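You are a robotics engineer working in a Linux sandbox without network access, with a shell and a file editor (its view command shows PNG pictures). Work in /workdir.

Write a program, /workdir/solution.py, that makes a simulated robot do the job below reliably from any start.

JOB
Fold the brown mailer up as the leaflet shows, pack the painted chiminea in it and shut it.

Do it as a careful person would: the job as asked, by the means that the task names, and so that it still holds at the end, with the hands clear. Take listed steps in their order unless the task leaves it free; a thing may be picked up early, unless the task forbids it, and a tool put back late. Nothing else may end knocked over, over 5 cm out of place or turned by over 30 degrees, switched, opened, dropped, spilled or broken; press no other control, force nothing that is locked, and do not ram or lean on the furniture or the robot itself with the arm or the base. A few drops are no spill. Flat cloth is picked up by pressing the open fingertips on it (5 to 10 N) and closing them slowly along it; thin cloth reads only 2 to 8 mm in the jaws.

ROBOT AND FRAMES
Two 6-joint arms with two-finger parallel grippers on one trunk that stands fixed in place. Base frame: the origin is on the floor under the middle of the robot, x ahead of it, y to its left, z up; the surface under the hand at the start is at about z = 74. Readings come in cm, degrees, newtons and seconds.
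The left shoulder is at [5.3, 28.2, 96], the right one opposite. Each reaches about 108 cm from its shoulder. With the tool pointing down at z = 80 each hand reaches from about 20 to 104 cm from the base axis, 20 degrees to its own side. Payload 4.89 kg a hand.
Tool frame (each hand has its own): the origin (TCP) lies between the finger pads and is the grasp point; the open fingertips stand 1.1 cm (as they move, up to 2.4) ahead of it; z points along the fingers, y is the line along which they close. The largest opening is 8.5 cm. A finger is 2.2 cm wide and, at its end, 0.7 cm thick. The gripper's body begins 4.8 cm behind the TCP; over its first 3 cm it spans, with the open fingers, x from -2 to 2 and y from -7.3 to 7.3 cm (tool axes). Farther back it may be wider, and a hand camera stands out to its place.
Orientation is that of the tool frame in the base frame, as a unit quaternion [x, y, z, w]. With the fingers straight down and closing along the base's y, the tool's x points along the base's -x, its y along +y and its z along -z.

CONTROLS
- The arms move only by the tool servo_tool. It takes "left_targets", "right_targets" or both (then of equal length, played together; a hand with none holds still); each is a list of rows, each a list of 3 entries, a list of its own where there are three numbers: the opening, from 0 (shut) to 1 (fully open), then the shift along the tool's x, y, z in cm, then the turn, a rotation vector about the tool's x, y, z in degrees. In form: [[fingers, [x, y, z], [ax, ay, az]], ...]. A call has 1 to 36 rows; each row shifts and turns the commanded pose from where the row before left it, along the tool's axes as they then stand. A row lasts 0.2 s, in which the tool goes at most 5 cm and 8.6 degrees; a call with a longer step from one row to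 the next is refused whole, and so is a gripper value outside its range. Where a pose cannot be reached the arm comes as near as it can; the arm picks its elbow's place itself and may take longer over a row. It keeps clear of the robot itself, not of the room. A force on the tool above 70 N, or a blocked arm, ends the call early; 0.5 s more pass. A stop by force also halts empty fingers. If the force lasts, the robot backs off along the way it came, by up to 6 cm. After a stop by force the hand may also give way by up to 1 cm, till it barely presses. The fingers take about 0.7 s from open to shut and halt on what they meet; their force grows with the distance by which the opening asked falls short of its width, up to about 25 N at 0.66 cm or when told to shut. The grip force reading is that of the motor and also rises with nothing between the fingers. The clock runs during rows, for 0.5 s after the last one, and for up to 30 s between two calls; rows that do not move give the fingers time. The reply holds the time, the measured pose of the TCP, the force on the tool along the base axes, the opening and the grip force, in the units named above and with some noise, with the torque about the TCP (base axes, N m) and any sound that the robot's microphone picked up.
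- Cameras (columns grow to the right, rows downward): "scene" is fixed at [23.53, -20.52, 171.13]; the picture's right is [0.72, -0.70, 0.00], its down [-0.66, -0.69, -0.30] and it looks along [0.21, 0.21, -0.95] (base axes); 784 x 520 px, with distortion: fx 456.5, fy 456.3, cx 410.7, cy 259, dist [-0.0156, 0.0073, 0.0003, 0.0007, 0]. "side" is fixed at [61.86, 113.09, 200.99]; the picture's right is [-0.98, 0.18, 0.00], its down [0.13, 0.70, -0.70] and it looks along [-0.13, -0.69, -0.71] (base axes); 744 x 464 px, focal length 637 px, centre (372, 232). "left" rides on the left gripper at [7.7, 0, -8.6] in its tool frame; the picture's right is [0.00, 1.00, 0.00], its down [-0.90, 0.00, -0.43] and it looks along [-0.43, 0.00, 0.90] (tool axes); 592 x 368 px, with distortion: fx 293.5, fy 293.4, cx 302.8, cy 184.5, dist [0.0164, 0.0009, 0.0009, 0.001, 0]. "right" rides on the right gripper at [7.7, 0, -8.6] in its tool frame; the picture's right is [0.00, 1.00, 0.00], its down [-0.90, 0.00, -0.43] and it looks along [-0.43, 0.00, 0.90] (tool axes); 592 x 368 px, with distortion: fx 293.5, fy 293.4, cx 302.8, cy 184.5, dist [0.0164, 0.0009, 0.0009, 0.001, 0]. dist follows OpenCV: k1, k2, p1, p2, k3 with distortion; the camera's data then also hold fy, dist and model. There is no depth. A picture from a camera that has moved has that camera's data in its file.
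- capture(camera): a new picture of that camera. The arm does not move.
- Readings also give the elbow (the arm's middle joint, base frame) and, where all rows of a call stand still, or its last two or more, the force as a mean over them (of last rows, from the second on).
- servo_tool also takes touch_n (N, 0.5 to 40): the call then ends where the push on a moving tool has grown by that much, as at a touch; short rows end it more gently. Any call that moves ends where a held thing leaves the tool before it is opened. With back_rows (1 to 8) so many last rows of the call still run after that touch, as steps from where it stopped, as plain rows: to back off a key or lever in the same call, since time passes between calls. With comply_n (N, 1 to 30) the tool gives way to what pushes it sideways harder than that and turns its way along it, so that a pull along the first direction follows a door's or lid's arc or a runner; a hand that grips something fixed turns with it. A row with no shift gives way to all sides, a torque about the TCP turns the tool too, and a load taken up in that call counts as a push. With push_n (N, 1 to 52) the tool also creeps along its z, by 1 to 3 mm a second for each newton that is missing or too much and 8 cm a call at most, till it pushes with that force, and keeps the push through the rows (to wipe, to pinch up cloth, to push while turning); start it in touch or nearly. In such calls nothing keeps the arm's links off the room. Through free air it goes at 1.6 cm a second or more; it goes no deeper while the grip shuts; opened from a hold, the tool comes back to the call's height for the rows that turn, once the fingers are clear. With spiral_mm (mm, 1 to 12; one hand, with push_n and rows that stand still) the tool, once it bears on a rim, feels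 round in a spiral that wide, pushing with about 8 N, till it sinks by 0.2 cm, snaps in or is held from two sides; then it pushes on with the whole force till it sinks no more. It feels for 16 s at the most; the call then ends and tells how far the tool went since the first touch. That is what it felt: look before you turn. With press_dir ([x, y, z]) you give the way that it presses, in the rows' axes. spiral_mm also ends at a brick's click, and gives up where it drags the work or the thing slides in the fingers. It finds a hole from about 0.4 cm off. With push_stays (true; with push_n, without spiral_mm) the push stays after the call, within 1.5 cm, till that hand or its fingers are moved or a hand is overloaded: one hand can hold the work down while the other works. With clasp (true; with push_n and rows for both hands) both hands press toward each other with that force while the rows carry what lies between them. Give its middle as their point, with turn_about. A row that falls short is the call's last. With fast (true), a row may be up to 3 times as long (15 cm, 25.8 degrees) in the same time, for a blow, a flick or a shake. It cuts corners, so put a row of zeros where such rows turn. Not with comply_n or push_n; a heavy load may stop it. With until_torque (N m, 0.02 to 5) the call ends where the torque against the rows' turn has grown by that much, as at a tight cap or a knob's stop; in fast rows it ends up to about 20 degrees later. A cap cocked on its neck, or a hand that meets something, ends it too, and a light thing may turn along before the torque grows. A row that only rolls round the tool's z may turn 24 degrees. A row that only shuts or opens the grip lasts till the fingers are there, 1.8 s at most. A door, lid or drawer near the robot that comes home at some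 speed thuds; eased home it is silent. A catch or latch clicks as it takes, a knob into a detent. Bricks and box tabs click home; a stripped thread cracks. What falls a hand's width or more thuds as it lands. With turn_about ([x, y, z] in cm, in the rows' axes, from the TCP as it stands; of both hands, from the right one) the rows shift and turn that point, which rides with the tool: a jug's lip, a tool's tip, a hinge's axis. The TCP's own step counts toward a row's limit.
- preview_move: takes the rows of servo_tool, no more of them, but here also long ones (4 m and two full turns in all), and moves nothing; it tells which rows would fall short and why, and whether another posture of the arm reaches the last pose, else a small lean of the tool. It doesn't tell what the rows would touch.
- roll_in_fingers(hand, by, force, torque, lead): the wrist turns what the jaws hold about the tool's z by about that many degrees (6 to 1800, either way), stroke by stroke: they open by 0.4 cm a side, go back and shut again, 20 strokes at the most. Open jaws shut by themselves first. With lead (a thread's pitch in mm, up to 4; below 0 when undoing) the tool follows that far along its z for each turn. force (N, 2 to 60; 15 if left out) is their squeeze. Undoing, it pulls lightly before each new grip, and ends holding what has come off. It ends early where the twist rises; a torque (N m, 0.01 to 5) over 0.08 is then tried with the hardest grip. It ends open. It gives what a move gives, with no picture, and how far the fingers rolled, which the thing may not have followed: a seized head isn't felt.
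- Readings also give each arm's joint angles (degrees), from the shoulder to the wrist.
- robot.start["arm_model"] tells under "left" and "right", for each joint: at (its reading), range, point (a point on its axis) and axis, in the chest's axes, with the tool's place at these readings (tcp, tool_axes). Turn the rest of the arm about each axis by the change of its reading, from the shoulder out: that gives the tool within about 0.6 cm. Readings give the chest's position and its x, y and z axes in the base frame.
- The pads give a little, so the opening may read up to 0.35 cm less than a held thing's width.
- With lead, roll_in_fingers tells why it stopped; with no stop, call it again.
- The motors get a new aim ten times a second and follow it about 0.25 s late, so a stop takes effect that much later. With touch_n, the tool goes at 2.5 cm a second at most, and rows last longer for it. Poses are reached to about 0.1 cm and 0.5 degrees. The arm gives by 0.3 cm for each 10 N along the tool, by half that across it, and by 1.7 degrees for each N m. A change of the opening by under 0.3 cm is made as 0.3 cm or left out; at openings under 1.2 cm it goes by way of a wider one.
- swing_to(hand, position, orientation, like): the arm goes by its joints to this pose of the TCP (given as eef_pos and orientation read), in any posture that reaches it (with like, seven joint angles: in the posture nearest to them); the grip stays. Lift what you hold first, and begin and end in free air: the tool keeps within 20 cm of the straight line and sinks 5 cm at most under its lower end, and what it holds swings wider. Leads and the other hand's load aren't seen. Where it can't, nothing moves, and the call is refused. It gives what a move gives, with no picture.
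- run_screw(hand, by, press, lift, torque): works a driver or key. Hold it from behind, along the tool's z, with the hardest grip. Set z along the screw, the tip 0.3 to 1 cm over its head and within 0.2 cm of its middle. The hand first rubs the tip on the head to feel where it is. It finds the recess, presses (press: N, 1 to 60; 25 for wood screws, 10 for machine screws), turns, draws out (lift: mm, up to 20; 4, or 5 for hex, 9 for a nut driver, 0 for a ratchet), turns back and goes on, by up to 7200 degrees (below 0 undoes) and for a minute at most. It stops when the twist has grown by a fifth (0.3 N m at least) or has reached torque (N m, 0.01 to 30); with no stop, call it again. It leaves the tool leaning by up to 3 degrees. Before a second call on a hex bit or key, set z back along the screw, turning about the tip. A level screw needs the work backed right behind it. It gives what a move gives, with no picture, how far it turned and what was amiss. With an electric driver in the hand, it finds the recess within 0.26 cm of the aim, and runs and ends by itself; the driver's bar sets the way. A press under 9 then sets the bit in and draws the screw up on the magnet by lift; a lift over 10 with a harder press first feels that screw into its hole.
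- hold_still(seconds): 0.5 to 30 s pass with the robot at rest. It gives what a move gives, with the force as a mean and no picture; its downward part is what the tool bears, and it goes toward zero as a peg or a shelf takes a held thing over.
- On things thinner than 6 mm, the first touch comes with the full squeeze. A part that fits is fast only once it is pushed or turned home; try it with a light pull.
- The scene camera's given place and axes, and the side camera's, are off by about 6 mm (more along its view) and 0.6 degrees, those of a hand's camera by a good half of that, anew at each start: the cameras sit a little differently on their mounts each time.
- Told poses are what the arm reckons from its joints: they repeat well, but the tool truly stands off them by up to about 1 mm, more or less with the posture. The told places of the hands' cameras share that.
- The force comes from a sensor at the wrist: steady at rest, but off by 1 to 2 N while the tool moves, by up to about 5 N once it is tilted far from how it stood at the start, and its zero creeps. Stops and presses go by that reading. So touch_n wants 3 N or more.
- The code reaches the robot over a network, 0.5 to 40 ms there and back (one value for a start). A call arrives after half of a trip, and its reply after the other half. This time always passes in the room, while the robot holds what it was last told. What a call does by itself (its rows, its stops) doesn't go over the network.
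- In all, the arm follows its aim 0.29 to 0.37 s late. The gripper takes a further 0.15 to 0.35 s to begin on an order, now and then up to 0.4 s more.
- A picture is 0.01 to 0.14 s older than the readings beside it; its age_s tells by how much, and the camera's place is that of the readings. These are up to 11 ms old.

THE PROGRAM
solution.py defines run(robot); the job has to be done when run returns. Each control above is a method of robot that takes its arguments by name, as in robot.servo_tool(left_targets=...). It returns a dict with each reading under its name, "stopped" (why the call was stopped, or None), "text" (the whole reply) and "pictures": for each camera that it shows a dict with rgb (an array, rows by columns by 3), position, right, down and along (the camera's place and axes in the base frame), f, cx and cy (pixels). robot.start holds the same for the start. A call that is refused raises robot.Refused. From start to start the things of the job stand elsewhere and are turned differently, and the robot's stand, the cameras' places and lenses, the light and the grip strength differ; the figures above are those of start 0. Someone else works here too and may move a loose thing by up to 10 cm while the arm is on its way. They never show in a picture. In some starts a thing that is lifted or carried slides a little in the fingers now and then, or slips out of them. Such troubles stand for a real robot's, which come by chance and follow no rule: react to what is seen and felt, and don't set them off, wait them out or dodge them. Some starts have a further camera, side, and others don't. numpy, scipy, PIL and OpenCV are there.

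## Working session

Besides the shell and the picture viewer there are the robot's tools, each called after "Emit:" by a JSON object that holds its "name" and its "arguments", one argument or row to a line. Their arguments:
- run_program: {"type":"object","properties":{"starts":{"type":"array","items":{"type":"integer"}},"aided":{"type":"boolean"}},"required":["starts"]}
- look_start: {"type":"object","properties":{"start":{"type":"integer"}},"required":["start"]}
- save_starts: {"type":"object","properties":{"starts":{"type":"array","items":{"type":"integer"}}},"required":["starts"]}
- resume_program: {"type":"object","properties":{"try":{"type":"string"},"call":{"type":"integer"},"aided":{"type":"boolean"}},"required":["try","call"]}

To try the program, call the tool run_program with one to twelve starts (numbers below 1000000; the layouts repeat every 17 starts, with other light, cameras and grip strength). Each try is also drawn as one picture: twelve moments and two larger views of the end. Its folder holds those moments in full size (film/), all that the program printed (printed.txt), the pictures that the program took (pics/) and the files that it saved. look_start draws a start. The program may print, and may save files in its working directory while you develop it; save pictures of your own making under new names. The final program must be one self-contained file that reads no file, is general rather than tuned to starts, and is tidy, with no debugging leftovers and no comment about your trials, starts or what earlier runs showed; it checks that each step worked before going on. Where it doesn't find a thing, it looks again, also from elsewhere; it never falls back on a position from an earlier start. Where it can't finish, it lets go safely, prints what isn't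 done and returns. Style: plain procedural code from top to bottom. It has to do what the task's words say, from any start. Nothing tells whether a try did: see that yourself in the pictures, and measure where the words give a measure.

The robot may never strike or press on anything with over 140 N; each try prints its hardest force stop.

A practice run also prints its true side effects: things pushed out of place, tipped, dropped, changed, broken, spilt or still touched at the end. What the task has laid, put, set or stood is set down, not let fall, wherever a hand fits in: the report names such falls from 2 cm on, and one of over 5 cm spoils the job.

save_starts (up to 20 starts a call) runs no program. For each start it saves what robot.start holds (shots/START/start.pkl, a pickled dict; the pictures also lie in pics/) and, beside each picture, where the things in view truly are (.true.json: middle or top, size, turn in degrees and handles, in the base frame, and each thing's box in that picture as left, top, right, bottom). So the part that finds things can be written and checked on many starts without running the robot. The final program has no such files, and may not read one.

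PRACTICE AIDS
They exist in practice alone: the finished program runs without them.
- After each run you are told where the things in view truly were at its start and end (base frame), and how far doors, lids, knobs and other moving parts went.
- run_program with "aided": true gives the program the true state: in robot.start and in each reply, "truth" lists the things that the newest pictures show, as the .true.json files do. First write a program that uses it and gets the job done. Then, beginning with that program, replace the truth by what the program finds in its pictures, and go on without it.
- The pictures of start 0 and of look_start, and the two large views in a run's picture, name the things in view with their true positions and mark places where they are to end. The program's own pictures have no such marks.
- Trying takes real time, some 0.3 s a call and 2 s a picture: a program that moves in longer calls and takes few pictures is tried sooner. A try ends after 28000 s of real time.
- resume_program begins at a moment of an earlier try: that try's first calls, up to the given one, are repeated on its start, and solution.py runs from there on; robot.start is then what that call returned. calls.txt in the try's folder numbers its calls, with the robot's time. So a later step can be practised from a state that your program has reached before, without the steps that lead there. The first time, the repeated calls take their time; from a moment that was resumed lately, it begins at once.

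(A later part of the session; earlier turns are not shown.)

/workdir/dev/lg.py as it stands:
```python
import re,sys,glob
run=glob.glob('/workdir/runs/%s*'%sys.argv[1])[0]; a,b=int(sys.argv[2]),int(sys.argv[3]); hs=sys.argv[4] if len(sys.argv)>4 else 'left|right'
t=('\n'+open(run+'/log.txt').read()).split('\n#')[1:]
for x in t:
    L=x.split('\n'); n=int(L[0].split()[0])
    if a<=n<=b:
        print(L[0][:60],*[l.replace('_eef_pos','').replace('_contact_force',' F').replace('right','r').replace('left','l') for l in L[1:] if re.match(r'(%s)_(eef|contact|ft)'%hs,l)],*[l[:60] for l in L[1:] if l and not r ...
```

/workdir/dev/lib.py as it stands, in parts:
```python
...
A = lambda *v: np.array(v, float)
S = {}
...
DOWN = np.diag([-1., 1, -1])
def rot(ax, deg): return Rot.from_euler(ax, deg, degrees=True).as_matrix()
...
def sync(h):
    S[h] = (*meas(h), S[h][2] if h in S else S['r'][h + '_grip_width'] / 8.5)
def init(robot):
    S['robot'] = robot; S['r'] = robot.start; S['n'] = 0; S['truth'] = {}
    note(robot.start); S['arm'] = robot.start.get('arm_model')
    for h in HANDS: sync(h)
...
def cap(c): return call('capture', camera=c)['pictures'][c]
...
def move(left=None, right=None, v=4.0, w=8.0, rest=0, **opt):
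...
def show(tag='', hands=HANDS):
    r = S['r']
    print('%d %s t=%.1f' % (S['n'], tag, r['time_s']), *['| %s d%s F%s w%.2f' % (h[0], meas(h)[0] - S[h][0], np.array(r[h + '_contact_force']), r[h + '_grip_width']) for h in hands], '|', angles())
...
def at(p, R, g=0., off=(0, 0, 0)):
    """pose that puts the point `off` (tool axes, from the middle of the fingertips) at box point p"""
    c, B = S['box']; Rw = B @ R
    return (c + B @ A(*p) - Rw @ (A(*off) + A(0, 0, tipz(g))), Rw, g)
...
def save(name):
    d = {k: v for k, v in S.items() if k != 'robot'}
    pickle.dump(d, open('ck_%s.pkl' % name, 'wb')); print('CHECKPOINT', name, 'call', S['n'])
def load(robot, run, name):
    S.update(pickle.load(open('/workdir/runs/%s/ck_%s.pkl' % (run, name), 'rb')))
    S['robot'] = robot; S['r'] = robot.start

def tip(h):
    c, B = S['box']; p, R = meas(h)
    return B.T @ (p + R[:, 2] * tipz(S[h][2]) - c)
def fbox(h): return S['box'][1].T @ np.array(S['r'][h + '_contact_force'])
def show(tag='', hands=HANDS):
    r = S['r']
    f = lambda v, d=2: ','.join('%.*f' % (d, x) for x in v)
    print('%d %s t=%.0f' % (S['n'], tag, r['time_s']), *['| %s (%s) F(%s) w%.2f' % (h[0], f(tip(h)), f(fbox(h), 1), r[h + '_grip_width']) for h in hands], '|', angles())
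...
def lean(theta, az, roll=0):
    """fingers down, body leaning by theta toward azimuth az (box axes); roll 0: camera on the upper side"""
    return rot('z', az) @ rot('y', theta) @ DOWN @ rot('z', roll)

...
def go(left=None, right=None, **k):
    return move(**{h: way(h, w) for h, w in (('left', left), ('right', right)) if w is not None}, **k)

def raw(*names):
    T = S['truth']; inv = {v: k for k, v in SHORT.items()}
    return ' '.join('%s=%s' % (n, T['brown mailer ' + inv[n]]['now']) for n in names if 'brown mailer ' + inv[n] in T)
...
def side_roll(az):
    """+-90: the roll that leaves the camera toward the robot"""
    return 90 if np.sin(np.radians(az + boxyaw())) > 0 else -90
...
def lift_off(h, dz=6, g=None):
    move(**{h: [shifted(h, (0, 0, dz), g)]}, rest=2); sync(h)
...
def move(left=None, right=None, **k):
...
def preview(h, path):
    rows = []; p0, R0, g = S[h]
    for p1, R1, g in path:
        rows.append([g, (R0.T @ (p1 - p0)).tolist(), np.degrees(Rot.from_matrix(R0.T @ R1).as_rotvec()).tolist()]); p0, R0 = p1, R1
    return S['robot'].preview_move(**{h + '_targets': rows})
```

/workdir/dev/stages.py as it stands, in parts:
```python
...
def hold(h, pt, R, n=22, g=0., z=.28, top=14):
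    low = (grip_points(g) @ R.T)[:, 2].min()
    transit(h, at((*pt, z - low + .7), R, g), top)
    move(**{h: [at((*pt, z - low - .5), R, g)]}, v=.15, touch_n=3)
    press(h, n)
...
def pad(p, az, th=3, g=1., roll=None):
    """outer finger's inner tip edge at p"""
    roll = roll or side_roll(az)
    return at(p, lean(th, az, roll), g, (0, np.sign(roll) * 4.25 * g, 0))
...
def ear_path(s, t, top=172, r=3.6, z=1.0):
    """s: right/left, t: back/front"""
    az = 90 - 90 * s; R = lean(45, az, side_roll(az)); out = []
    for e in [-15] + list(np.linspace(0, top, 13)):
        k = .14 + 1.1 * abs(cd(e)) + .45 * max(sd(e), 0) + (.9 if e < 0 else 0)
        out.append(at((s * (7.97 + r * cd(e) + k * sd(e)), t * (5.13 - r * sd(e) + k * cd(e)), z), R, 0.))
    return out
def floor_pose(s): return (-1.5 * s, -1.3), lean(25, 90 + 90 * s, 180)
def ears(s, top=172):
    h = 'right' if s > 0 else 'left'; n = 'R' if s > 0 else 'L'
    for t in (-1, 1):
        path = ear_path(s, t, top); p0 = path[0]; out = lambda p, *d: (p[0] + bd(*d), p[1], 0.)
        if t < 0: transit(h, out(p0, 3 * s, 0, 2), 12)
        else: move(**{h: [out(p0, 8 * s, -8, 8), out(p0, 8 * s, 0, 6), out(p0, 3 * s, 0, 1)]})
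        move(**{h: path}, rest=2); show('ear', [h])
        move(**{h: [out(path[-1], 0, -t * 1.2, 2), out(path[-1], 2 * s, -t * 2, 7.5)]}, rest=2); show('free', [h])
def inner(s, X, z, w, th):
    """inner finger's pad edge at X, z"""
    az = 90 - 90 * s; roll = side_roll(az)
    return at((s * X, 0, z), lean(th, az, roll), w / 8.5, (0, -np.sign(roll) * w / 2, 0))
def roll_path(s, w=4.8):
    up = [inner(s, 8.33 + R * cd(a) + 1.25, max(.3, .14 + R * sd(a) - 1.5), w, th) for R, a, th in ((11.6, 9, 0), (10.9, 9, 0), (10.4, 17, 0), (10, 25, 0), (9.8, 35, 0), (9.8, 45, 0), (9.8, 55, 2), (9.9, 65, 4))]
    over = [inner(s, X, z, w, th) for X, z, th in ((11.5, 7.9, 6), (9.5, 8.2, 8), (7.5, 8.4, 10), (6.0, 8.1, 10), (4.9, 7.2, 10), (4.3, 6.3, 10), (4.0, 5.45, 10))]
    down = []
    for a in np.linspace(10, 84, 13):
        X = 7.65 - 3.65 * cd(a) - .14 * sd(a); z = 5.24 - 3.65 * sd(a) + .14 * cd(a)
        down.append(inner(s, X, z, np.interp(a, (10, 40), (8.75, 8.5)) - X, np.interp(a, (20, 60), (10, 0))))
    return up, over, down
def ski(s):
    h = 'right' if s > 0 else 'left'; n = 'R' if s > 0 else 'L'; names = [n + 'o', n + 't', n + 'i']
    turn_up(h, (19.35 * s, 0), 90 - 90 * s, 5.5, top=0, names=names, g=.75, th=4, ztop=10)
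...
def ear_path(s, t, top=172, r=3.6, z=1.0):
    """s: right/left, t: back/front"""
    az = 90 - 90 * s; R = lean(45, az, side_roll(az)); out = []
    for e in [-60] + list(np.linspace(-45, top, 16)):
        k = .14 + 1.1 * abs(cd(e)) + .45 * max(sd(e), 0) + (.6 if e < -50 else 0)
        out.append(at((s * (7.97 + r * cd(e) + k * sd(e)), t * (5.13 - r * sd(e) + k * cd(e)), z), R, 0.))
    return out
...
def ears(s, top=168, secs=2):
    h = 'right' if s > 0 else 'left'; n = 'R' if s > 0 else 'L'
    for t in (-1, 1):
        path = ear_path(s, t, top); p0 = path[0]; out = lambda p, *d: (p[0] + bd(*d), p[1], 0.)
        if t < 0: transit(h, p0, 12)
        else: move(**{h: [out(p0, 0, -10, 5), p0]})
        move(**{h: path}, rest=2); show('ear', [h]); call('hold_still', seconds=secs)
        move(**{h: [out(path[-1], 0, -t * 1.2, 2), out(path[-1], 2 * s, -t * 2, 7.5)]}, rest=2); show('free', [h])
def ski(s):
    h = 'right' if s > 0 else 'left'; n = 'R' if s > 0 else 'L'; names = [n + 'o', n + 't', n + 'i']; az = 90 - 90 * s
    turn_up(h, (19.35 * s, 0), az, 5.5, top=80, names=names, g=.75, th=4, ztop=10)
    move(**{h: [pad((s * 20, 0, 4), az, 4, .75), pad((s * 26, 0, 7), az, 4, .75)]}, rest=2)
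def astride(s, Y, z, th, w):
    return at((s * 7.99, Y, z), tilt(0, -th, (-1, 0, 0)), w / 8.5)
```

Emit:
{"name": "resume_program", "arguments": {
  "try": "048_start16",
  "call": 140,
  "aided": true
}}

```text
start 16: the program ran to its end; ended at 312 s after 11 calls; force stops 0; side effects: order box is still touched; order box right inner is still touched; picture: runs/054_start16/film.png
truly, at the start (base frame, cm): brown mailer middle [30.9, 16.0, 74.1], turned -79.0 degrees; painted chiminea middle [38.6, -10.2, 75.3], turned -70.0 degrees; brown mailer inside top [31.3, 16.1, 74.3], turned -79.0 degrees; mailer leaflet middle [70.3, 26.6, 87.3], turned -94.0 degrees; brown mailer right lid wing middle [47.6, 10.0, 74.1], turned to 0.0 degrees (shut 90.0, open 0.0); brown mailer right back ear middle [40.2, 7.4, 74.1], turned to 0.0 degrees (shut 90.0, open 0.0); brown mailer right inner wall middle [33.9, -0.3, 74.1], turned to 0.0 degrees (shut 90.0, open 0.0); brown mailer right wall top middle [33.4, 2.5, 74.1], turned to -0.0 degrees (shut 90.0, open 0.0); brown mailer left lid wing middle [44.3, 27.7, 74.1], turned to 0.0 degrees (shut 90.0, open 0.0); brown mailer right outer wall middle [32.9, 5.3, 74.1], turned to -0.0 degrees (shut 90.0, open 0.0); brown mailer tuck flap middle [52.9, 20.2, 74.1], turned to -0.0 degrees (shut 90.0, open 0.0); brown mailer lid middle [45.9, 18.8, 74.1], turned to -0.0 degrees (shut 90.0, open 0.0); brown mailer left back ear middle [36.4, 27.5, 74.1], turned to 0.0 degrees (shut 90.0, open 0.0); brown mailer back wall middle [38.5, 17.5, 74.1], turned to -0.0 degrees (shut 90.0, open 0.0); brown mailer right front ear middle [25.3, 4.6, 74.1], turned to -0.0 degrees (shut 90.0, open 0.0); brown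 mailer left inner wall middle [27.8, 32.3, 74.1], turned to -0.0 degrees (shut 90.0, open 0.0)
truly, at the end (base frame, cm): brown mailer middle [43.2, 12.0, 74.1], turned -90.0 degrees; painted chiminea middle [50.0, -23.2, 75.3], turned 0.0 degrees; brown mailer inside top [43.6, 12.0, 74.3], turned -90.0 degrees; brown mailer right inner wall middle [43.2, 4.9, 77.3], turned to 110.5 degrees (shut 90.0, open 0.0); brown mailer right outer wall middle [43.2, 3.7, 76.7], turned to 88.8 degrees (shut 90.0, open 0.0); brown mailer right wall top middle [43.2, 3.9, 79.5], turned to 51.9 degrees (shut 90.0, open 0.0); brown mailer right front ear middle [40.2, 4.0, 76.6], turned to 89.3 degrees (shut 90.0, open 0.0); brown mailer front wall middle [38.0, 12.0, 76.7], turned to 88.3 degrees (shut 90.0, open 0.0); brown mailer back wall middle [48.5, 12.0, 76.7], turned to 87.4 degrees (shut 90.0, open 0.0); brown mailer left outer wall middle [43.2, 22.9, 74.2], turned to 0.1 degrees (shut 90.0, open 0.0); brown mailer left front ear middle [36.5, 21.6, 76.5], turned to -43.5 degrees (shut 90.0, open 0.0); brown mailer left back ear middle [50.0, 21.6, 76.5], turned to -44.5 degrees (shut 90.0, open 0.0); brown mailer lid middle [50.6, 12.0, 83.8], turned to -21.4 degrees (shut 90.0, open 0.0); brown mailer left wall top middle [43.2, 25.8, 74.2], turned to -0.0 degrees (shut 90.0, open 0.0); brown mailer left lid wing middle [50.6, 21.1, 83.9], turned to 0.2 degrees (shut 90.0, open 0.0); brown mailer left inner wall middle [43.2, 28.6, 74.2], turned to -0.0 degrees (shut 90.0, open 0.0)
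truly, parts that move: brown mailer right lid wing turns from 90 (shut) to 0 (open) degrees: 0 at the start, 0 to 0 on the way, 0 at the end; brown mailer right back ear turns from 90 (shut) to 0 (open) degrees: 0 at the start, 0 to 0 on the way, 0 at the end; brown mailer right inner wall turns from 90 (shut) to 0 (open) degrees: 0 at the start, 0 to 128.3 on the way, 110.5 at the end; brown mailer right wall top turns from 90 (shut) to 0 (open) degrees: -0 at the start, -0 to 70.1 on the way, 51.9 at the end; brown mailer left lid wing turns from 90 (shut) to 0 (open) degrees: 0 at the start, 0 to 0.2 on the way, 0.2 at the end; brown mailer right outer wall turns from 90 (shut) to 0 (open) degrees: -0 at the start, -0 to 90.6 on the way, 88.8 at the end; brown mailer tuck flap turns from 90 (shut) to 0 (open) degrees: -0 at the start, -0 to -0 on the way, -0 at the end; brown mailer lid turns from 90 (shut) to 0 (open) degrees: -0 at the start, -21.4 to -0 on the way, -21.4 at the end
low [ 7.9  -0.07  3.58] [-3.3  1.  -1.4] Ro=89.7 Rt=34.5 Ri=125.9 RFe=89.5 1.58 1.4
shut [ 7.96 -0.04  3.65] [-3.3  0.  -0.1] Ro=90.6 Rt=42.9 Ri=128.3 RFe=90.0 1.09 37.9
down [ 8.05 -0.02  3.48] [ 7.3 -4.5 32.8] Ro=90.5 Rt=58.5 Ri=120.8 RFe=89.9 0.89 37.3
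down [8.02 0.03 3.27] [ 9.6 -6.4 40.9] Ro=90.5 Rt=59.9 Ri=119.6 RFe=90.0 0.92 37.8
down [8.04 0.12 2.8 ] [ 8.5 -4.2 41.1] Ro=90.5 Rt=60.6 Ri=118.9 RFe=89.9 0.92 37.7
down [8.03 0.18 2.33] [ 9.  -4.6 41.9] Ro=90.5 Rt=61.4 Ri=118.2 RFe=89.9 0.92 38.4
down [8.   0.23 1.85] [ 8.3 -2.3 42.1] Ro=90.4 Rt=63.5 Ri=116.3 RFe=89.8 0.92 38.1
down [7.99 0.29 1.32] [ 8.2 -1.4 41.9] Ro=90.4 Rt=66.5 Ri=113.4 RFe=89.8 0.92 37.3
down [8.01 0.28 0.88] [ 8.1 -0.2 41.8] Ro=90.3 Rt=70.1 Ri=110.0 RFe=89.7 0.92 37.7
open [ 7.95 -0.07  1.59] [-0.9  0.1 -0.9] Ro=88.8 Rt=51.9 Ri=110.5 RFe=89.3 3.0 1.1
```

```bash
cd /workdir; cat >> dev/stages.py <<'E'
def side(s):
    h = 'right' if s > 0 else 'left'; n = 'R' if s > 0 else 'L'
    def rep(t): print(S['n'], t, tip(h), fbox(h), raw(n + 'o', n + 't', n + 'i'), S['r'][h + '_grip_width'])
    mv = lambda p, **k: move(**{h: p}, **k)
    ski(s); up, over, down = roll_path(s)
    mv([inner(s, 21.5, 5, 4.8, 0), inner(s, 21, .8, 4.8, 0)], rest=2)
    mv([inner(s, 19.2, 1, 4.8, 0), inner(s, 18.2, 2.4, 4.8, 0)], v=.5); rep('pick')
    mv(up[4:] + over[:4], v=1); rep('over')
    mv(over[4:] + down, v=2); rep('down')
    mv([astride(s, 0, 1.9, 0, 1.4), astride(s, 1.5, 2.3, 25, 1.4), astride(s, 3, 2.4, 50, 1.4)], v=1, w=5, rest=2); rep('lean')
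    mv([astride(s, 3, 1.75, 50, 1.4)], v=.5, rest=2); rep('touch')
    mv([astride(s, 3, 1.75, 50, 0)], rest=5); rep('shut')
    for z in np.arange(1.0, -1, -.3):
        r = mv([astride(s, 3, z, 50, 0)], rest=2); rep('down')
        if r['stopped'] or fbox(h)[2] > 50 or 'click' in r['text']: break
    mv([astride(s, 3, z + .3, 50, 1.3)], rest=4); rep('loose')
    mv([astride(s, 3, 2.6, 50, 1.3), astride(s, 3, 2.6, 50, 2.5)], rest=2)
    mv([astride(s, 1, 8, 30, 2.5)], rest=2); rep('free')
def aside(h):
    s = 1 if h == 'right' else -1; p, R, g = S[h]
    move(**{h: [(A(p[0], p[1], max(p[2], 90)), R, g)]}); sync(h)
    go(**{h: (A(42, 10 - 28 * s, 98), DOWN @ rot('z', 0), g)})
E
cat > solution.py <<'E'
import sys; sys.path.insert(0,'/workdir/dev')
from stages import *
def run(robot):
    load(robot,'046_start16','c')
    show('start')
    lift_off('left',12); aside('left')
    hold('right',*floor_pose(-1),n=20); show('hold')
    ears(-1); save('g')
    side(-1); show('left done'); cap('side'); save('h')
E
```

```text
(no output)
```

Emit:
{"name": "resume_program", "arguments": {
  "try": "046_start16",
  "call": 106,
  "aided": true
}}

```text
start 16: the program ran to its end; ended at 424 s after 108 calls; force stops 0; side effects: order box is still touched; picture: runs/055_start16/film.png
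truly, at the start (base frame, cm): brown mailer middle [30.9, 16.0, 74.1], turned -79.0 degrees; painted chiminea middle [38.6, -10.2, 75.3], turned -70.0 degrees; brown mailer inside top [31.3, 16.1, 74.3], turned -79.0 degrees; mailer leaflet middle [70.3, 26.6, 87.3], turned -94.0 degrees; brown mailer right lid wing middle [47.6, 10.0, 74.1], turned to 0.0 degrees (shut 90.0, open 0.0); brown mailer right back ear middle [40.2, 7.4, 74.1], turned to 0.0 degrees (shut 90.0, open 0.0); brown mailer right inner wall middle [33.9, -0.3, 74.1], turned to 0.0 degrees (shut 90.0, open 0.0); brown mailer right wall top middle [33.4, 2.5, 74.1], turned to -0.0 degrees (shut 90.0, open 0.0); brown mailer left lid wing middle [44.3, 27.7, 74.1], turned to 0.0 degrees (shut 90.0, open 0.0); brown mailer right outer wall middle [32.9, 5.3, 74.1], turned to -0.0 degrees (shut 90.0, open 0.0); brown mailer tuck flap middle [52.9, 20.2, 74.1], turned to -0.0 degrees (shut 90.0, open 0.0); brown mailer lid middle [45.9, 18.8, 74.1], turned to -0.0 degrees (shut 90.0, open 0.0); brown mailer left back ear middle [36.4, 27.5, 74.1], turned to 0.0 degrees (shut 90.0, open 0.0); brown mailer back wall middle [38.5, 17.5, 74.1], turned to -0.0 degrees (shut 90.0, open 0.0); brown mailer right front ear middle [25.3, 4.6, 74.1], turned to -0.0 degrees (shut 90.0, open 0.0); brown mailer left inner wall middle [27.8, 32.3, 74.1], turned to -0.0 degrees (shut 90.0, open 0.0)
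truly, at the end (base frame, cm): brown mailer middle [43.6, 9.1, 74.1], turned -99.0 degrees; brown mailer inside top [44.0, 9.0, 74.3], turned -99.0 degrees; brown mailer front wall middle [38.3, 10.0, 76.7], turned to 84.0 degrees (shut 90.0, open 0.0); brown mailer back wall middle [48.9, 8.3, 76.7], turned to 86.4 degrees (shut 90.0, open 0.0); brown mailer right front ear middle [39.3, 1.9, 76.8], turned to 95.6 degrees (shut 90.0, open 0.0); brown mailer right back ear middle [45.5, 0.9, 76.7], turned to 94.1 degrees (shut 90.0, open 0.0); brown mailer left lid wing middle [52.6, 16.8, 83.8], turned to 0.2 degrees (shut 90.0, open 0.0); brown mailer left front ear middle [38.1, 19.5, 76.4], turned to -50.5 degrees (shut 90.0, open 0.0); brown mailer left outer wall middle [45.4, 19.9, 74.2], turned to 0.8 degrees (shut 90.0, open 0.0); brown mailer right outer wall middle [41.9, -1.7, 74.2], turned to 0.6 degrees (shut 90.0, open 0.0); brown mailer lid middle [51.2, 7.9, 83.7], turned to -21.9 degrees (shut 90.0, open 0.0); brown mailer left wall top middle [45.8, 22.7, 74.2], turned to -0.0 degrees (shut 90.0, open 0.0); brown mailer left back ear middle [51.9, 17.5, 76.5], turned to -44.1 degrees (shut 90.0, open 0.0); brown mailer left inner wall middle [46.3, 25.5, 74.3], turned to -0.0 degrees (shut 90.0, open 0.0); brown mailer right wall top middle [41.5, -4.5, 74.2], turned to 0.7 degrees (shut 90.0, open 0.0); brown mailer right lid wing middle [49.8, -1.0, 83.8], turned to -1.0 degrees (shut 90.0, open 0.0)
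truly, parts that move: brown mailer right lid wing turns from 90 (shut) to 0 (open) degrees: 0 at the start, -1.2 to 0 on the way, -1 at the end; brown mailer right back ear turns from 90 (shut) to 0 (open) degrees: 0 at the start, 0 to 94.6 on the way, 94.1 at the end; brown mailer right inner wall turns from 90 (shut) to 0 (open) degrees: 0 at the start, 0 to 0 on the way, -0 at the end; brown mailer right wall top turns from 90 (shut) to 0 (open) degrees: -0 at the start, -0 to 1.2 on the way, 0.7 at the end; brown mailer left lid wing turns from 90 (shut) to 0 (open) degrees: 0 at the start, 0 to 0.3 on the way, 0.2 at the end; brown mailer right outer wall turns from 90 (shut) to 0 (open) degrees: -0 at the start, -0 to 0.8 on the way, 0.6 at the end; brown mailer tuck flap turns from 90 (shut) to 0 (open) degrees: -0 at the start, -0 to 5.2 on the way, 5.2 at the end; brown mailer lid turns from 90 (shut) to 0 (open) degrees: -0 at the start, -21.9 to -0 on the way, -21.9 at the end
21 tuck=5? LFe=-44 RFe=96 LBe=-44 RBe=95 Rt=1 Rw=-1 box [43.1, 12.0, 74.1] -90.0 t0
117 free t=264 | l (-6.65,-1.18,8.46) F(1.3,-2.0,-0.9) w0.00 | F=88 B=86 lid=-22 tuck=5? LFe=-50 RFe=96 LBe=-44 RBe=94 Rw=-1 box [43.7, 8.9, 74.1] -99.0 t0
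119 ear t=270 | l (-4.73,3.20,0.91) F(-0.3,-1.6,-1.3) w0.00 | F=88 B=86 lid=-22 tuck=5? LFe=-50 RFe=96 LBe=-44 RBe=94 Rw=-1 box [43.7, 9.0, 74.1] -99.0 t0
121 free t=275 | l (-6.64,1.21,8.39) F(1.2,-1.4,-0.5) w0.00 | F=88 B=86 lid=-22 tuck=5? LFe=-50 RFe=96 LBe=-44 RBe=94 Rw=-1 box [43.7, 9.0, 74.1] -99.0 t0
CHECKPOINT g call 121
   135 z0 0.00 u -1.45 N2.3 -> z3.10 N0.3 Z-0.0 Lo=0.9 Lt=-0.0 Li=-0.0 free Lo=0.9 Lt=-0.0 Li=-0.0
   147 z0 0.00 u -1.43 N1.9 -> z3.07 N0.2 Z-0.8 Lo=0.9 Lt=-0.0 Li=-0.0 free Lo=0.9 Lt=-0.0 Li=-0.0
   159 z0 0.00 u -1.31 N2.4 -> z3.14 N0.1 Z-0.0 Lo=0.9 Lt=-0.0 Li=-0.0 free Lo=0.9 Lt=-0.0 Li=-0.0
   171 z0 0.00 u -1.33 N1.8 -> z3.14 N0.2 Z0.1 Lo=0.8 Lt=-0.0 Li=-0.0 free Lo=0.8 Lt=-0.0 Li=-0.0
   183 z0 0.00 u -1.39 N1.5 -> z3.07 N0.4 Z-0.4 Lo=0.8 Lt=-0.0 Li=-0.0 free Lo=0.8 Lt=-0.0 Li=-0.0
   195 z0 0.00 u -1.42 N1.9 -> z3.15 N-0.5 Z-0.4 Lo=0.8 Lt=-0.0 Li=-0.0 free Lo=0.8 Lt=-0.0 Li=-0.0
198 pick [-20.64   0.05   2.35] [-0.1 -0.2 -0.3] Lo=0.8 Lt=-0.0 Li=-0.0 4.85
199 over [-8.35  0.06  7.69] [-0.6 -0.1  0.3] Lo=0.8 Lt=-0.0 Li=-0.0 4.85
200 down [-7.77  0.03  1.62] [ 0.6 -0.   0.4] Lo=0.8 Lt=-0.0 Li=-0.0 1.35
201 lean [-7.99  2.97  2.41] [-0.7  0.4 -0.3] Lo=0.8 Lt=-0.0 Li=-0.0 1.35
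202 touch [-7.98  2.93  1.79] [-1.9  0.9  2. ] Lo=0.8 Lt=-0.0 Li=-0.0 1.35
203 shut [-8.    2.98  1.73] [-1.5  0.4  0.1] Lo=0.8 Lt=-0.0 Li=-0.0 0.0
204 down [-7.96  3.03  1.42] [-4.   0.4  4.3] Lo=0.8 Lt=-0.0 Li=-0.0 0.0
205 down [-7.96  3.04  1.42] [-4.1  0.2  4.8] Lo=0.8 Lt=-0.0 Li=-0.0 0.0
206 down [-7.96  3.04  1.41] [-3.5  0.1  4.6] Lo=0.8 Lt=-0.0 Li=-0.0 0.0
207 down [-7.96  3.04  1.41] [-3.8  0.4  4.6] Lo=0.8 Lt=-0.0 Li=-0.0 0.0
208 down [-7.96  3.04  1.41] [-3.9 -0.1  4.3] Lo=0.8 Lt=-0.0 Li=-0.0 0.0
209 down [-7.96  3.04  1.41] [-3.3  0.1  4.3] Lo=0.8 Lt=-0.0 Li=-0.0 0.0
210 down [-7.95  3.04  1.41] [-3.7  0.4  4.8] Lo=0.8 Lt=-0.0 Li=-0.0 0.0
211 loose [-7.96  3.04  1.55] [-1.4  1.2  0.7] Lo=0.8 Lt=-0.0 Li=-0.0 1.29
213 free [-7.99  1.04 10.08] [-1.2  0.9 -0.4] Lo=0.8 Lt=-0.0 Li=-0.0 2.48
213 left done t=424 | l (-7.99,1.04,10.08) F(-1.2,0.9,-0.4) w2.48 | r (1.32,-1.15,0.72) F(0.8,2.2,20.8) w0.00 | F=84 B=86 lid=-22 tuck=5? LFe=-50 RFe=96 LBe=-44 RBe=94 Rw=-1 box [43.6, 9.1, 74.1] -99.0 t0
CHECKPOINT h call 214
```

```bash
cd /workdir; head -c 2500 runs/055_start16/printed.txt; echo; python dev/lg.py 055 107 116; grep -A22 "^#205" runs/055_start16/log.txt | cut -c1-200 | grep -v truth
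```

```text
106 start t=239 | l (-1.44,-1.25,0.70) F(-0.4,-3.3,20.2) w0.00 | r (6.62,1.15,8.41) F(1.1,1.8,0.5) w0.00 | F=88 B=87 lid=-21 tuck=5? LFe=-44 RFe=96 LBe=-44 RBe=95 Rt=1 Rw=-1 box [43.1, 12.0, 74.1] -90.0 t0
113 hold t=255 | l (-26.00,-1.09,21.67) F(-0.3,0.3,-0.2) w0.00 | r (1.35,-1.26,0.73) F(2.2,-1.9,20.3) w0.00 | F=88 B=87 lid=-21 tuck=5? LFe=-44 RFe=96 LBe=-44 RBe=95 Rt=1 Rw=-1 box [43.1, 12.0, 74.1] -90.0 t0
   #114 left hand out of reach, approached as far as the arm can: row 12 (row 12: the arm would meet the robot's body; short by 0.5 cm and 1.0 degrees)
   #115 left hand out of reach, approached as far as the arm can: row 3 (row 3: the arm would meet the robot's body; short by 0.6 cm and 0.0 degrees)
115 ear t=259 | l (-15.03,-11.47,3.10) F(1.3,-1.1,-0.2) w0.00 | F=88 B=87 lid=-21 tuck=5? LFe=-44 RFe=96 LBe=-44 RBe=95 Rt=1 Rw=-1 box [43.1, 12.0, 74.1] -90.0 t0
117 free t=264 | l (-6.65,-1.18,8.46) F(1.3,-2.0,-0.9) w0.00 | F=88 B=86 lid=-22 tuck=5? LFe=-50 RFe=96 LBe=-44 RBe=94 Rw=-1 box [43.7, 8.9, 74.1] -99.0 t0
119 ear t=270 | l (-4.73,3.20,0.91) F(-0.3,-1.6,-1.3) w0.00 | F=88 B=86 lid=-22 tuck=5? LFe=-50 RFe=96 LBe=-44 RBe=94 Rw=-1 box [43.7, 9.0, 74.1] -99.0 t0
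121 free t=275 | l (-6.64,1.21,8.39) F(1.2,-1.4,-0.5) w0.00 | F=88 B=86 lid=-22 tuck=5? LFe=-50 RFe=96 LBe=-44 RBe=94 Rw=-1 box [43.7, 9.0, 74.1] -99.0 t0
CHECKPOINT g call 121
   135 z0 0.00 u -1.45 N2.3 -> z3.10 N0.3 Z-0.0 Lo=0.9 Lt=-0.0 Li=-0.0 free Lo=0.9 Lt=-0.0 Li=-0.0
   147 z0 0.00 u -1.43 N1.9 -> z3.07 N0.2 Z-0.8 Lo=0.9 Lt=-0.0 Li=-0.0 free Lo=0.9 Lt=-0.0 Li=-0.0
   159 z0 0.00 u -1.31 N2.4 -> z3.14 N0.1 Z-0.0 Lo=0.9 Lt=-0.0 Li=-0.0 free Lo=0.9 Lt=-0.0 Li=-0.0
   171 z0 0.00 u -1.33 N1.8 -> z3.14 N0.2 Z0.1 Lo=0.8 Lt=-0.0 Li=-0.0 free Lo=0.8 Lt=-0.0 Li=-0.0
   183 z0 0.00 u -1.39 N1.5 -> z3.07 N0.4 Z-0.4 Lo=0.8 Lt=-0.0 Li=-0.0 free Lo=0.8 Lt=-0.0 Li=-0.0
   195 z0 0.00 u -1.42 N1.9 -> z3.15 N-0.5 Z-0.4 Lo=0.8 Lt=-0.0 Li=-0.0 free Lo=0.8 Lt=-0.0 Li=-0.0
198 pick [-20.64   0.05   2.35] [-0.1 -0.2 -0.3] Lo=0.8 Lt=-0.0 Li=-0.0 4.85
199 over [-8.35  0.06  7.69] [-0.6 -0.1  0.3] Lo=0.8 Lt=-0.0 Li=-0.0 4.85
200 down [-7.77  0.03  1.62] [ 0.6 -0.   0.4] Lo=0.8 Lt=-0.0 Li=-0.0 1.35
201 lean [-7.99  2.97  2.41] [-0.7  0.4 -0.3] Lo=0.8 Lt=-0.0 Li=-0.0 1.35
202 touch [-7.98  2.93  1.79] [-1.9  0.9  2. ] Lo=0.8 Lt=-0.0 Li=-0.0 1.35
203 shut [-8.    2.98  1.73] [-1.5  0.4  0.1] Lo=0.8 Lt=-0.0 Li=-0.0 0.0
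204 down [-7.96  3.03  1.42] [-4.   0.4  4.3] Lo=0.8 Lt=-0.0 Li=-0.0 0.0
205 down [-7.96  3
107 servo_tool {} l: [41.82, 14.4, 88.2] l F: [-0.9, 0.3, -0.7] l_ft_torque: [-0.13, -0.13, 0.07] r: [43.91, 3.68, 83.98] r F: [1.6, -1.3, 0.4] r_ft_torque: [0.09, 0.13, 0.23]
108 servo_tool {} l: [41.8, 14.42, 89.97] l F: [-0.5, 0.0, -0.8] l_ft_torque: [-0.09, -0.06, 0.07] r: [43.93, 3.67, 83.99] r F: [1.4, -1.2, 0.6] r_ft_torque: [0.06, 0.13, 0.2]
109 servo_tool {} l: [42.04, 38.02, 98.04] l F: [0.2, -0.1, 0.0] l_ft_torque: [0.0, 0.04, 0.03] r: [43.92, 3.68, 83.98] r F: [1.3, -1.4, 0.6] r_ft_torque: [0.09, 0.11, 0.19]
110 servo_tool {} l: [42.03, 38.01, 98.04] l F: [0.4, -0.3, -0.4] l_ft_torque: [0.01, 0.07, 0.03] r: [43.92, 3.6, 87.84] r F: [1.2, -1.2, 0.9] r_ft_torque: [0.04, 0.11, 0.19]
111 servo_tool {} l: [42.04, 38.01, 98.03] l F: [0.3, 0.3, -0.5] l_ft_torque: [-0.07, 0.06, 0.02] r: [41.82, 9.61, 77.49] r F: [0.8, 0.0, 0.5] r_ft_torque: [-0.04, 0.08, 0.06]
112 servo_tool {'touch_n': 3} l: [42.04, 38.01, 98.03] l F: [0.5, 0.2, -0.4] l_ft_torque: [-0.05, 0.08, 0.02] r: [41.84, 9.64, 76.93] r F: [1.6, 0.0, 1.3] r_ft_torque: [0.0, 0.18, 0.12] stopped in row 7 (right hand): the force on the tool changed
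113 servo_tool {'push_n': 20, 'push_stays': True, 'press_dir l: [42.01, 38.0, 98.05] l F: [0.3, 0.3, -0.2] l_ft_torque: [-0.06, 0.05, 0.03] r: [41.84, 9.63, 76.88] r F: [-1.9, -2.2, 20.3] r_ft_torque: [-0.04, 0.27, 0.11]
114 servo_tool {} l: [31.81, 29.02, 86.38] l F: [-1.6, -0.1, -1.1] l_ft_torque: [-0.22, -0.19, 0.22] r: [41.85, 9.63, 76.88] r F: [-1.8, -2.3, 20.2] r_ft_torque: [-0.02, 0.25, 0.11]
115 servo_tool {} l: [31.64, 28.8, 78.69] l F: [-1.1, -1.3, -0.2] l_ft_torque: [-0.01, -0.13, 0.19] r: [41.85, 9.63, 76.88] r F: [-2.0, -2.4, 20.1] r_ft_torque: [-0.02, 0.21, 0.1]
116 hold_still {'seconds': 2} l: [31.61, 28.78, 78.69] l F: [-1.4, -1.2, -0.4] l_ft_torque: [-0.04, -0.16, 0.22] r: [41.86, 9.64, 76.88] r F: [-2.0, -2.2, 19.8] r_ft_torque: [0.02, 0.19, 0.09]
#205 servo_tool {}
time_s: 412.1
left_eef_pos: [44.32, 19.98, 76.95]
left_orientation: [0.001, 0.907, -0.004, 0.422]
left_contact_force: [0.2, 4.1, 4.8]
left_mean force: [0.13, 3.87, 4.57]
left_ft_torque: [-0.31, 0.32, -0.35]
left_grip_width: 0.0
left_grasp_force: 30.7
left_joint angles: [20.7, 53.1, 0.0, 148.5, 249.7, 105.2, 13.7]
left_elbow: [37.51, 29.41, 121.49]
right_eef_pos: [41.94, 9.67, 76.87]
right_orientation: [0.69, -0.69, -0.154, -0.157]
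right_contact_force: [2.7, -0.8, 20.4]
right_mean force: [2.3, -0.97, 20.55]
right_still pressing with: 20
right_ft_torque: [0.05, 0.16, 0.12]
right_grip_width: 0.0
right_grasp_force: 28.3
right_joint angles: [34.8, 35.6, 0.0, 116.1, 167.1, 69.5, -52.4]
right_elbow: [25.9, -27.31, 130.59]
left joints allow a turn about the tool's z of: [190.0, -160.0]
chest position: [-0.04, 0.02, 96.0]
```

View /workdir/runs/055_start16/film.png

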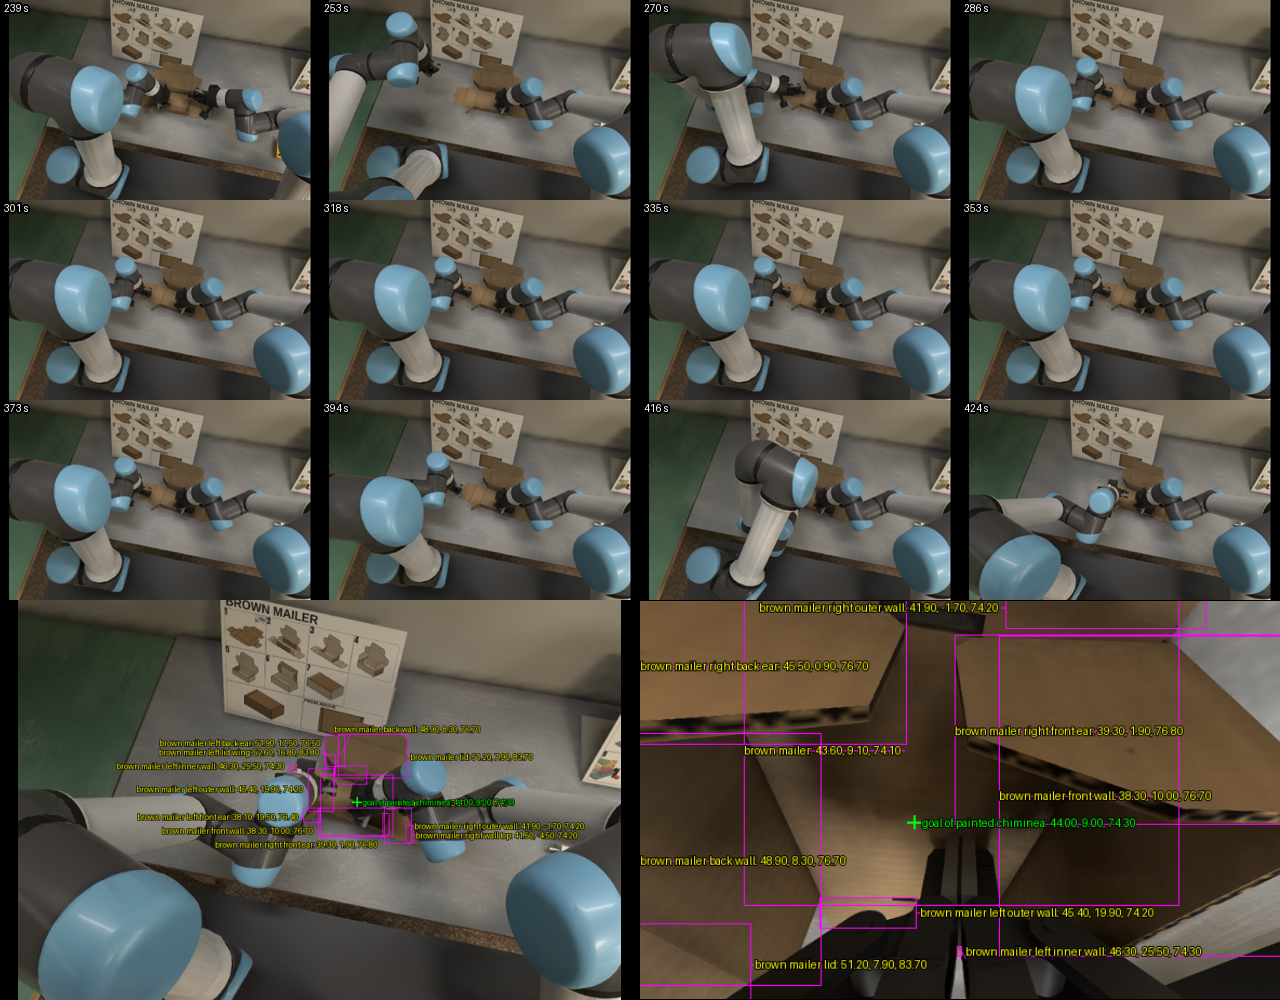

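```bash
cd /workdir; python - <<'E'
import pickle,json,glob,numpy as np
d=pickle.load(open('shots/16/start.pkl','rb'))
for h in ('left','right'):
    m=d['arm_model'][h]; print(h,m['range']); print(m['point']); print(m['axis']); print(m['at'],m['tcp'])
for i in range(17):
    T={}
    for f in glob.glob('shots/%d/pics/*.true.json'%i):
        j=json.load(open(f)); j=j if isinstance(j,list) else j.get('things',j)
        for t in j: T[t['name']]=t
    print(i,[(k[:22],t['centre'],t.get('size'),t.get('yaw')) for k,t in T.items() if not k.startswith('brown mailer ')])
E
```

```text
left [[-170.0, 170.0], [-95.0, 112.0], [0.0, 0.0], [2.0, 164.0], [-66.0, 273.0], [-170.0, 170.0], [-175.0, 175.0]]
[[6.0, 42.0, 0.0], [10.66, 29.01, 0.0], [10.66, 29.01, 0.0], [3.88, 40.5, 42.43], [40.29, 53.55, 36.05], [44.58, 41.59, 36.05], [53.98, 44.97, 26.04]]
[[0.0, 0.0, -1.0], [-0.3374, 0.9413, 0.0], [0.0, 0.0, 0.0], [-0.3374, 0.9413, 0.0], [0.3374, -0.9413, 0.0], [0.9413, 0.3374, -0.0006], [0.0008, -0.0003, 1.0]]
[-19.72, -3.37, 0.0, 102.74, 99.33, 90.03, -19.76] [53.97, 44.98, 11.84]
right [[-170.0, 170.0], [-95.0, 112.0], [0.0, 0.0], [2.0, 164.0], [-66.0, 273.0], [-170.0, 170.0], [-175.0, 175.0]]
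[[6.0, -42.0, 0.0], [1.09, -29.1, 0.0], [1.09, -29.1, 0.0], [14.92, -37.86, 41.35], [50.53, -24.31, 32.09], [46.01, -12.44, 32.09], [55.36, -8.89, 22.1]]
[[0.0, 0.0, 1.0], [-0.3556, 0.9346, 0.0], [0.0, 0.0, 0.0], [-0.3556, 0.9346, 0.0], [0.3556, -0.9346, 0.0], [-0.9346, -0.3556, -0.0002], [0.0003, -0.0003, -1.0]]
[20.83, 13.35, 0.0, 90.31, 103.67, 90.02, 20.83] [55.36, -8.89, 7.89]
0 [('brown mailer', [38.2, 6.2, 74.1], [16.6, 10.3, 0.3], -60.0), ('painted chiminea', [35.3, -16.8, 75.3], [5.4, 8.1, 2.6], 17.0), ('mailer leaflet', [76.6, 1.1, 87.3], [42.0, 19.3, 26.5], -82.0), ('cap block', [35.0, -48.0, 75.5], [2.0, 7.8, 3.0], -90.0)]
1 [('brown mailer', [33.5, 13.4, 74.1], [16.6, 10.3, 0.3], -108.0), ('painted chiminea', [49.2, -11.1, 75.3], [5.4, 8.1, 2.6], -53.0), ('mailer leaflet', [71.1, 16.5, 87.3], [42.0, 19.3, 26.5], -93.0), ('drive roller', [48.1, -49.5, 76.2], [3.2, 3.2, 17.6], 179.0)]
2 [('brown mailer', [45.1, 6.2, 74.1], [16.6, 10.3, 0.3], -126.0), ('painted chiminea', [38.2, -18.1, 75.3], [5.4, 8.1, 2.6], -80.0), ('drive roller', [58.1, -49.5, 76.2], [3.2, 3.2, 17.6], 179.0), ('roller rest', [54.5, -48.5, 74.6], [7.0, 11.6, 1.2], -90.0), ('idle roller', [51.1, -48.5, 76.2], [3.2, 3.2, 15.6], -179.0), ('mailer leaflet', [83.9, 15.1, 87.3], [42.0, 19.3, 26.5], -89.0)]
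3 [('brown mailer', [54.5, 10.9, 74.1], [16.6, 10.3, 0.3], -67.0), ('painted chiminea', [65.7, -10.7, 75.3], [5.4, 8.1, 2.6], -41.0)]
4 [('brown mailer', [46.7, 18.3, 74.1], [16.6, 10.3, 0.3], -43.0), ('painted chiminea', [36.3, -4.3, 75.3], [5.4, 8.1, 2.6], -175.0)]
5 [('brown mailer', [47.0, 20.1, 74.1], [16.6, 10.3, 0.3], -7.0), ('painted chiminea', [47.9, -3.9, 75.3], [5.4, 8.1, 2.6], 119.0), ('cap block', [40.0, -28.0, 75.5], [2.0, 7.8, 3.0], -90.0)]
6 [('brown mailer', [50.1, 11.3, 74.1], [16.6, 10.3, 0.3], -40.0), ('painted chiminea', [55.4, -24.9, 75.3], [5.4, 8.1, 2.6], 173.0), ('drive roller', [58.1, -44.5, 76.2], [3.2, 3.2, 17.6], 179.0), ('roller rest', [54.5, -43.5, 74.6], [7.0, 11.6, 1.2], -90.0), ('idle roller', [51.1, -43.5, 76.2], [3.2, 3.2, 15.6], -179.0), ('rolling mill leaflet', [79.9, -65.0, 87.3], [42.0, 19.3, 26.5], -90.0), ('mailer leaflet', [84.7, 11.9, 87.3], [42.0, 19.3, 26.5], -90.0), ('cap block', [40.0, -38.0, 75.5], [2.0, 7.8, 3.0], -90.0), ('spacer block', [40.0, -44.0, 75.8], [2.0, 7.8, 3.7], -90.0)]
7 [('brown mailer', [39.3, 5.3, 74.1], [16.6, 10.3, 0.3], -108.0), ('painted chiminea', [50.2, -14.9, 75.3], [5.4, 8.1, 2.6], -27.0), ('mailer leaflet', [74.1, 21.5, 87.3], [42.0, 19.3, 26.5], -74.0), ('drive roller', [53.1, -49.5, 76.2], [3.2, 3.2, 17.6], 179.0), ('idle roller', [46.1, -48.5, 76.2], [3.2, 3.2, 15.6], -179.0), ('roller rest', [49.5, -48.5, 74.6], [7.0, 11.6, 1.2], -90.0), ('cap block', [35.0, -43.0, 75.5], [2.0, 7.8, 3.0], -90.0)]
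8 [('brown mailer', [53.1, 23.5, 74.1], [16.6, 10.3, 0.3], -144.0), ('painted chiminea', [46.2, -10.8, 75.3], [5.4, 8.1, 2.6], -42.0), ('cap block', [45.0, -33.0, 75.5], [2.0, 7.8, 3.0], -90.0)]
9 [('brown mailer', [40.4, 19.4, 74.1], [16.6, 10.3, 0.3], 6.0), ('painted chiminea', [40.8, -7.1, 75.3], [5.4, 8.1, 2.6], -54.0), ('mailer leaflet', [71.6, 10.5, 87.3], [42.0, 19.3, 26.5], -84.0)]
10 [('brown mailer', [35.9, 14.7, 74.1], [16.6, 10.3, 0.3], -66.0), ('painted chiminea', [47.3, -5.3, 75.3], [5.4, 8.1, 2.6], -75.0), ('mailer leaflet', [69.2, 4.7, 87.3], [42.0, 19.3, 26.5], -103.0)]
11 [('brown mailer', [42.9, 8.1, 74.1], [16.6, 10.3, 0.3], -54.0), ('painted chiminea', [44.6, -29.4, 75.3], [5.4, 8.1, 2.6], -59.0), ('mailer leaflet', [77.1, 8.2, 87.3], [42.0, 19.3, 26.5], -94.0), ('drive roller', [53.1, -49.5, 76.2], [3.2, 3.2, 17.6], 179.0), ('idle roller', [46.1, -48.5, 76.2], [3.2, 3.2, 15.6], -179.0)]
12 [('brown mailer', [50.0, 1.9, 74.1], [16.6, 10.3, 0.3], -38.0), ('painted chiminea', [70.1, -6.1, 75.3], [5.4, 8.1, 2.6], 8.0), ('mailer leaflet', [89.2, 29.9, 87.3], [42.0, 19.3, 26.5], -90.0)]
13 [('brown mailer', [36.2, 4.4, 74.1], [16.6, 10.3, 0.3], 4.0), ('painted chiminea', [52.4, -17.1, 75.3], [5.4, 8.1, 2.6], 9.0), ('mailer leaflet', [72.5, 14.4, 87.3], [42.0, 19.3, 26.5], -93.0), ('drive roller', [48.1, -44.5, 76.2], [3.2, 3.2, 17.6], 179.0), ('roller rest', [44.5, -43.5, 74.6], [7.0, 11.6, 1.2], -90.0), ('idle roller', [41.1, -43.5, 76.2], [3.2, 3.2, 15.6], -179.0)]
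14 [('brown mailer', [54.4, 8.4, 74.1], [16.6, 10.3, 0.3], 30.0), ('painted chiminea', [63.7, -22.2, 75.3], [5.4, 8.1, 2.6], 67.0), ('mailer leaflet', [87.6, 24.6, 87.3], [42.0, 19.3, 26.5], -88.0), ('cap block', [45.0, -38.0, 75.5], [2.0, 7.8, 3.0], -90.0), ('idle roller', [56.1, -43.5, 76.2], [3.2, 3.2, 15.6], -179.0), ('drive roller', [63.1, -44.5, 76.2], [3.2, 3.2, 17.6], 179.0)]
15 [('brown mailer', [41.5, 6.8, 74.1], [16.6, 10.3, 0.3], -158.0), ('painted chiminea', [54.7, -22.8, 75.3], [5.4, 8.1, 2.6], -36.0), ('drive roller', [53.1, -54.5, 76.2], [3.2, 3.2, 17.6], 179.0), ('idle roller', [46.1, -53.5, 76.2], [3.2, 3.2, 15.6], -179.0), ('roller rest', [49.5, -53.5, 74.6], [7.0, 11.6, 1.2], -90.0), ('cap block', [35.0, -48.0, 75.5], [2.0, 7.8, 3.0], -90.0), ('mailer leaflet', [77.1, 0.2, 87.3], [42.0, 19.3, 26.5], -91.0)]
16 [('brown mailer', [30.9, 16.0, 74.1], [16.6, 10.3, 0.3], -79.0), ('painted chiminea', [38.6, -10.2, 75.3], [5.4, 8.1, 2.6], -70.0), ('mailer leaflet', [70.3, 26.6, 87.3], [42.0, 19.3, 26.5], -94.0)]
```

```bash
cd /workdir; cat > solution.py <<'E'
import sys,re; sys.path.insert(0,'/workdir/dev')
from stages import *
def run(robot):
    init(robot)
    first=True
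    for xw,yw in ((43,12),(46,12),(43,6),(45,6),(46,8),(43,2),(45,2),(40,4),(38,4)):
        S['box']=(A(xw,yw,74),rot('z',-90)); out=''
        for s,h in ((-1,'left'),(1,'right')):
            az=90-90*s; home=(A(48,-s*20,95),DOWN,0.)
            keys={'ear':[ear_path(s,-1)[0],ear_path(s,-1)[1]],'ear2':[at((s*10.9,-11.5,7),lean(48,az,side_roll(az)))],'earB':ear_path(s,1)[:2],'ski':[pad((s*20,0,0),az,4,.75),pad((s*26,0,7),az,4,.75)],
                  'palm':[astride(s,0,2,0,1),astride(s,3,0,50,1)],'palm55':[astride(s,0,2,0,1),astride(s,3,0,55,1)],'hold':[at((*floor_pose(-s)[0],0),floor_pose(-s)[1])]}
            out+=' | '+h[0]
            for k,P in keys.items():
                r=preview(h,[home]+P); t=r['text']
                m=re.findall(r'short by ([0-9.]+) cm',t)
                if m: out+=' %s:%s'%(k,max(map(float,m)))
                if first and m: print(t[:600]); first=False
        print(xw,yw,out)
E
```

```text
(no output)
```

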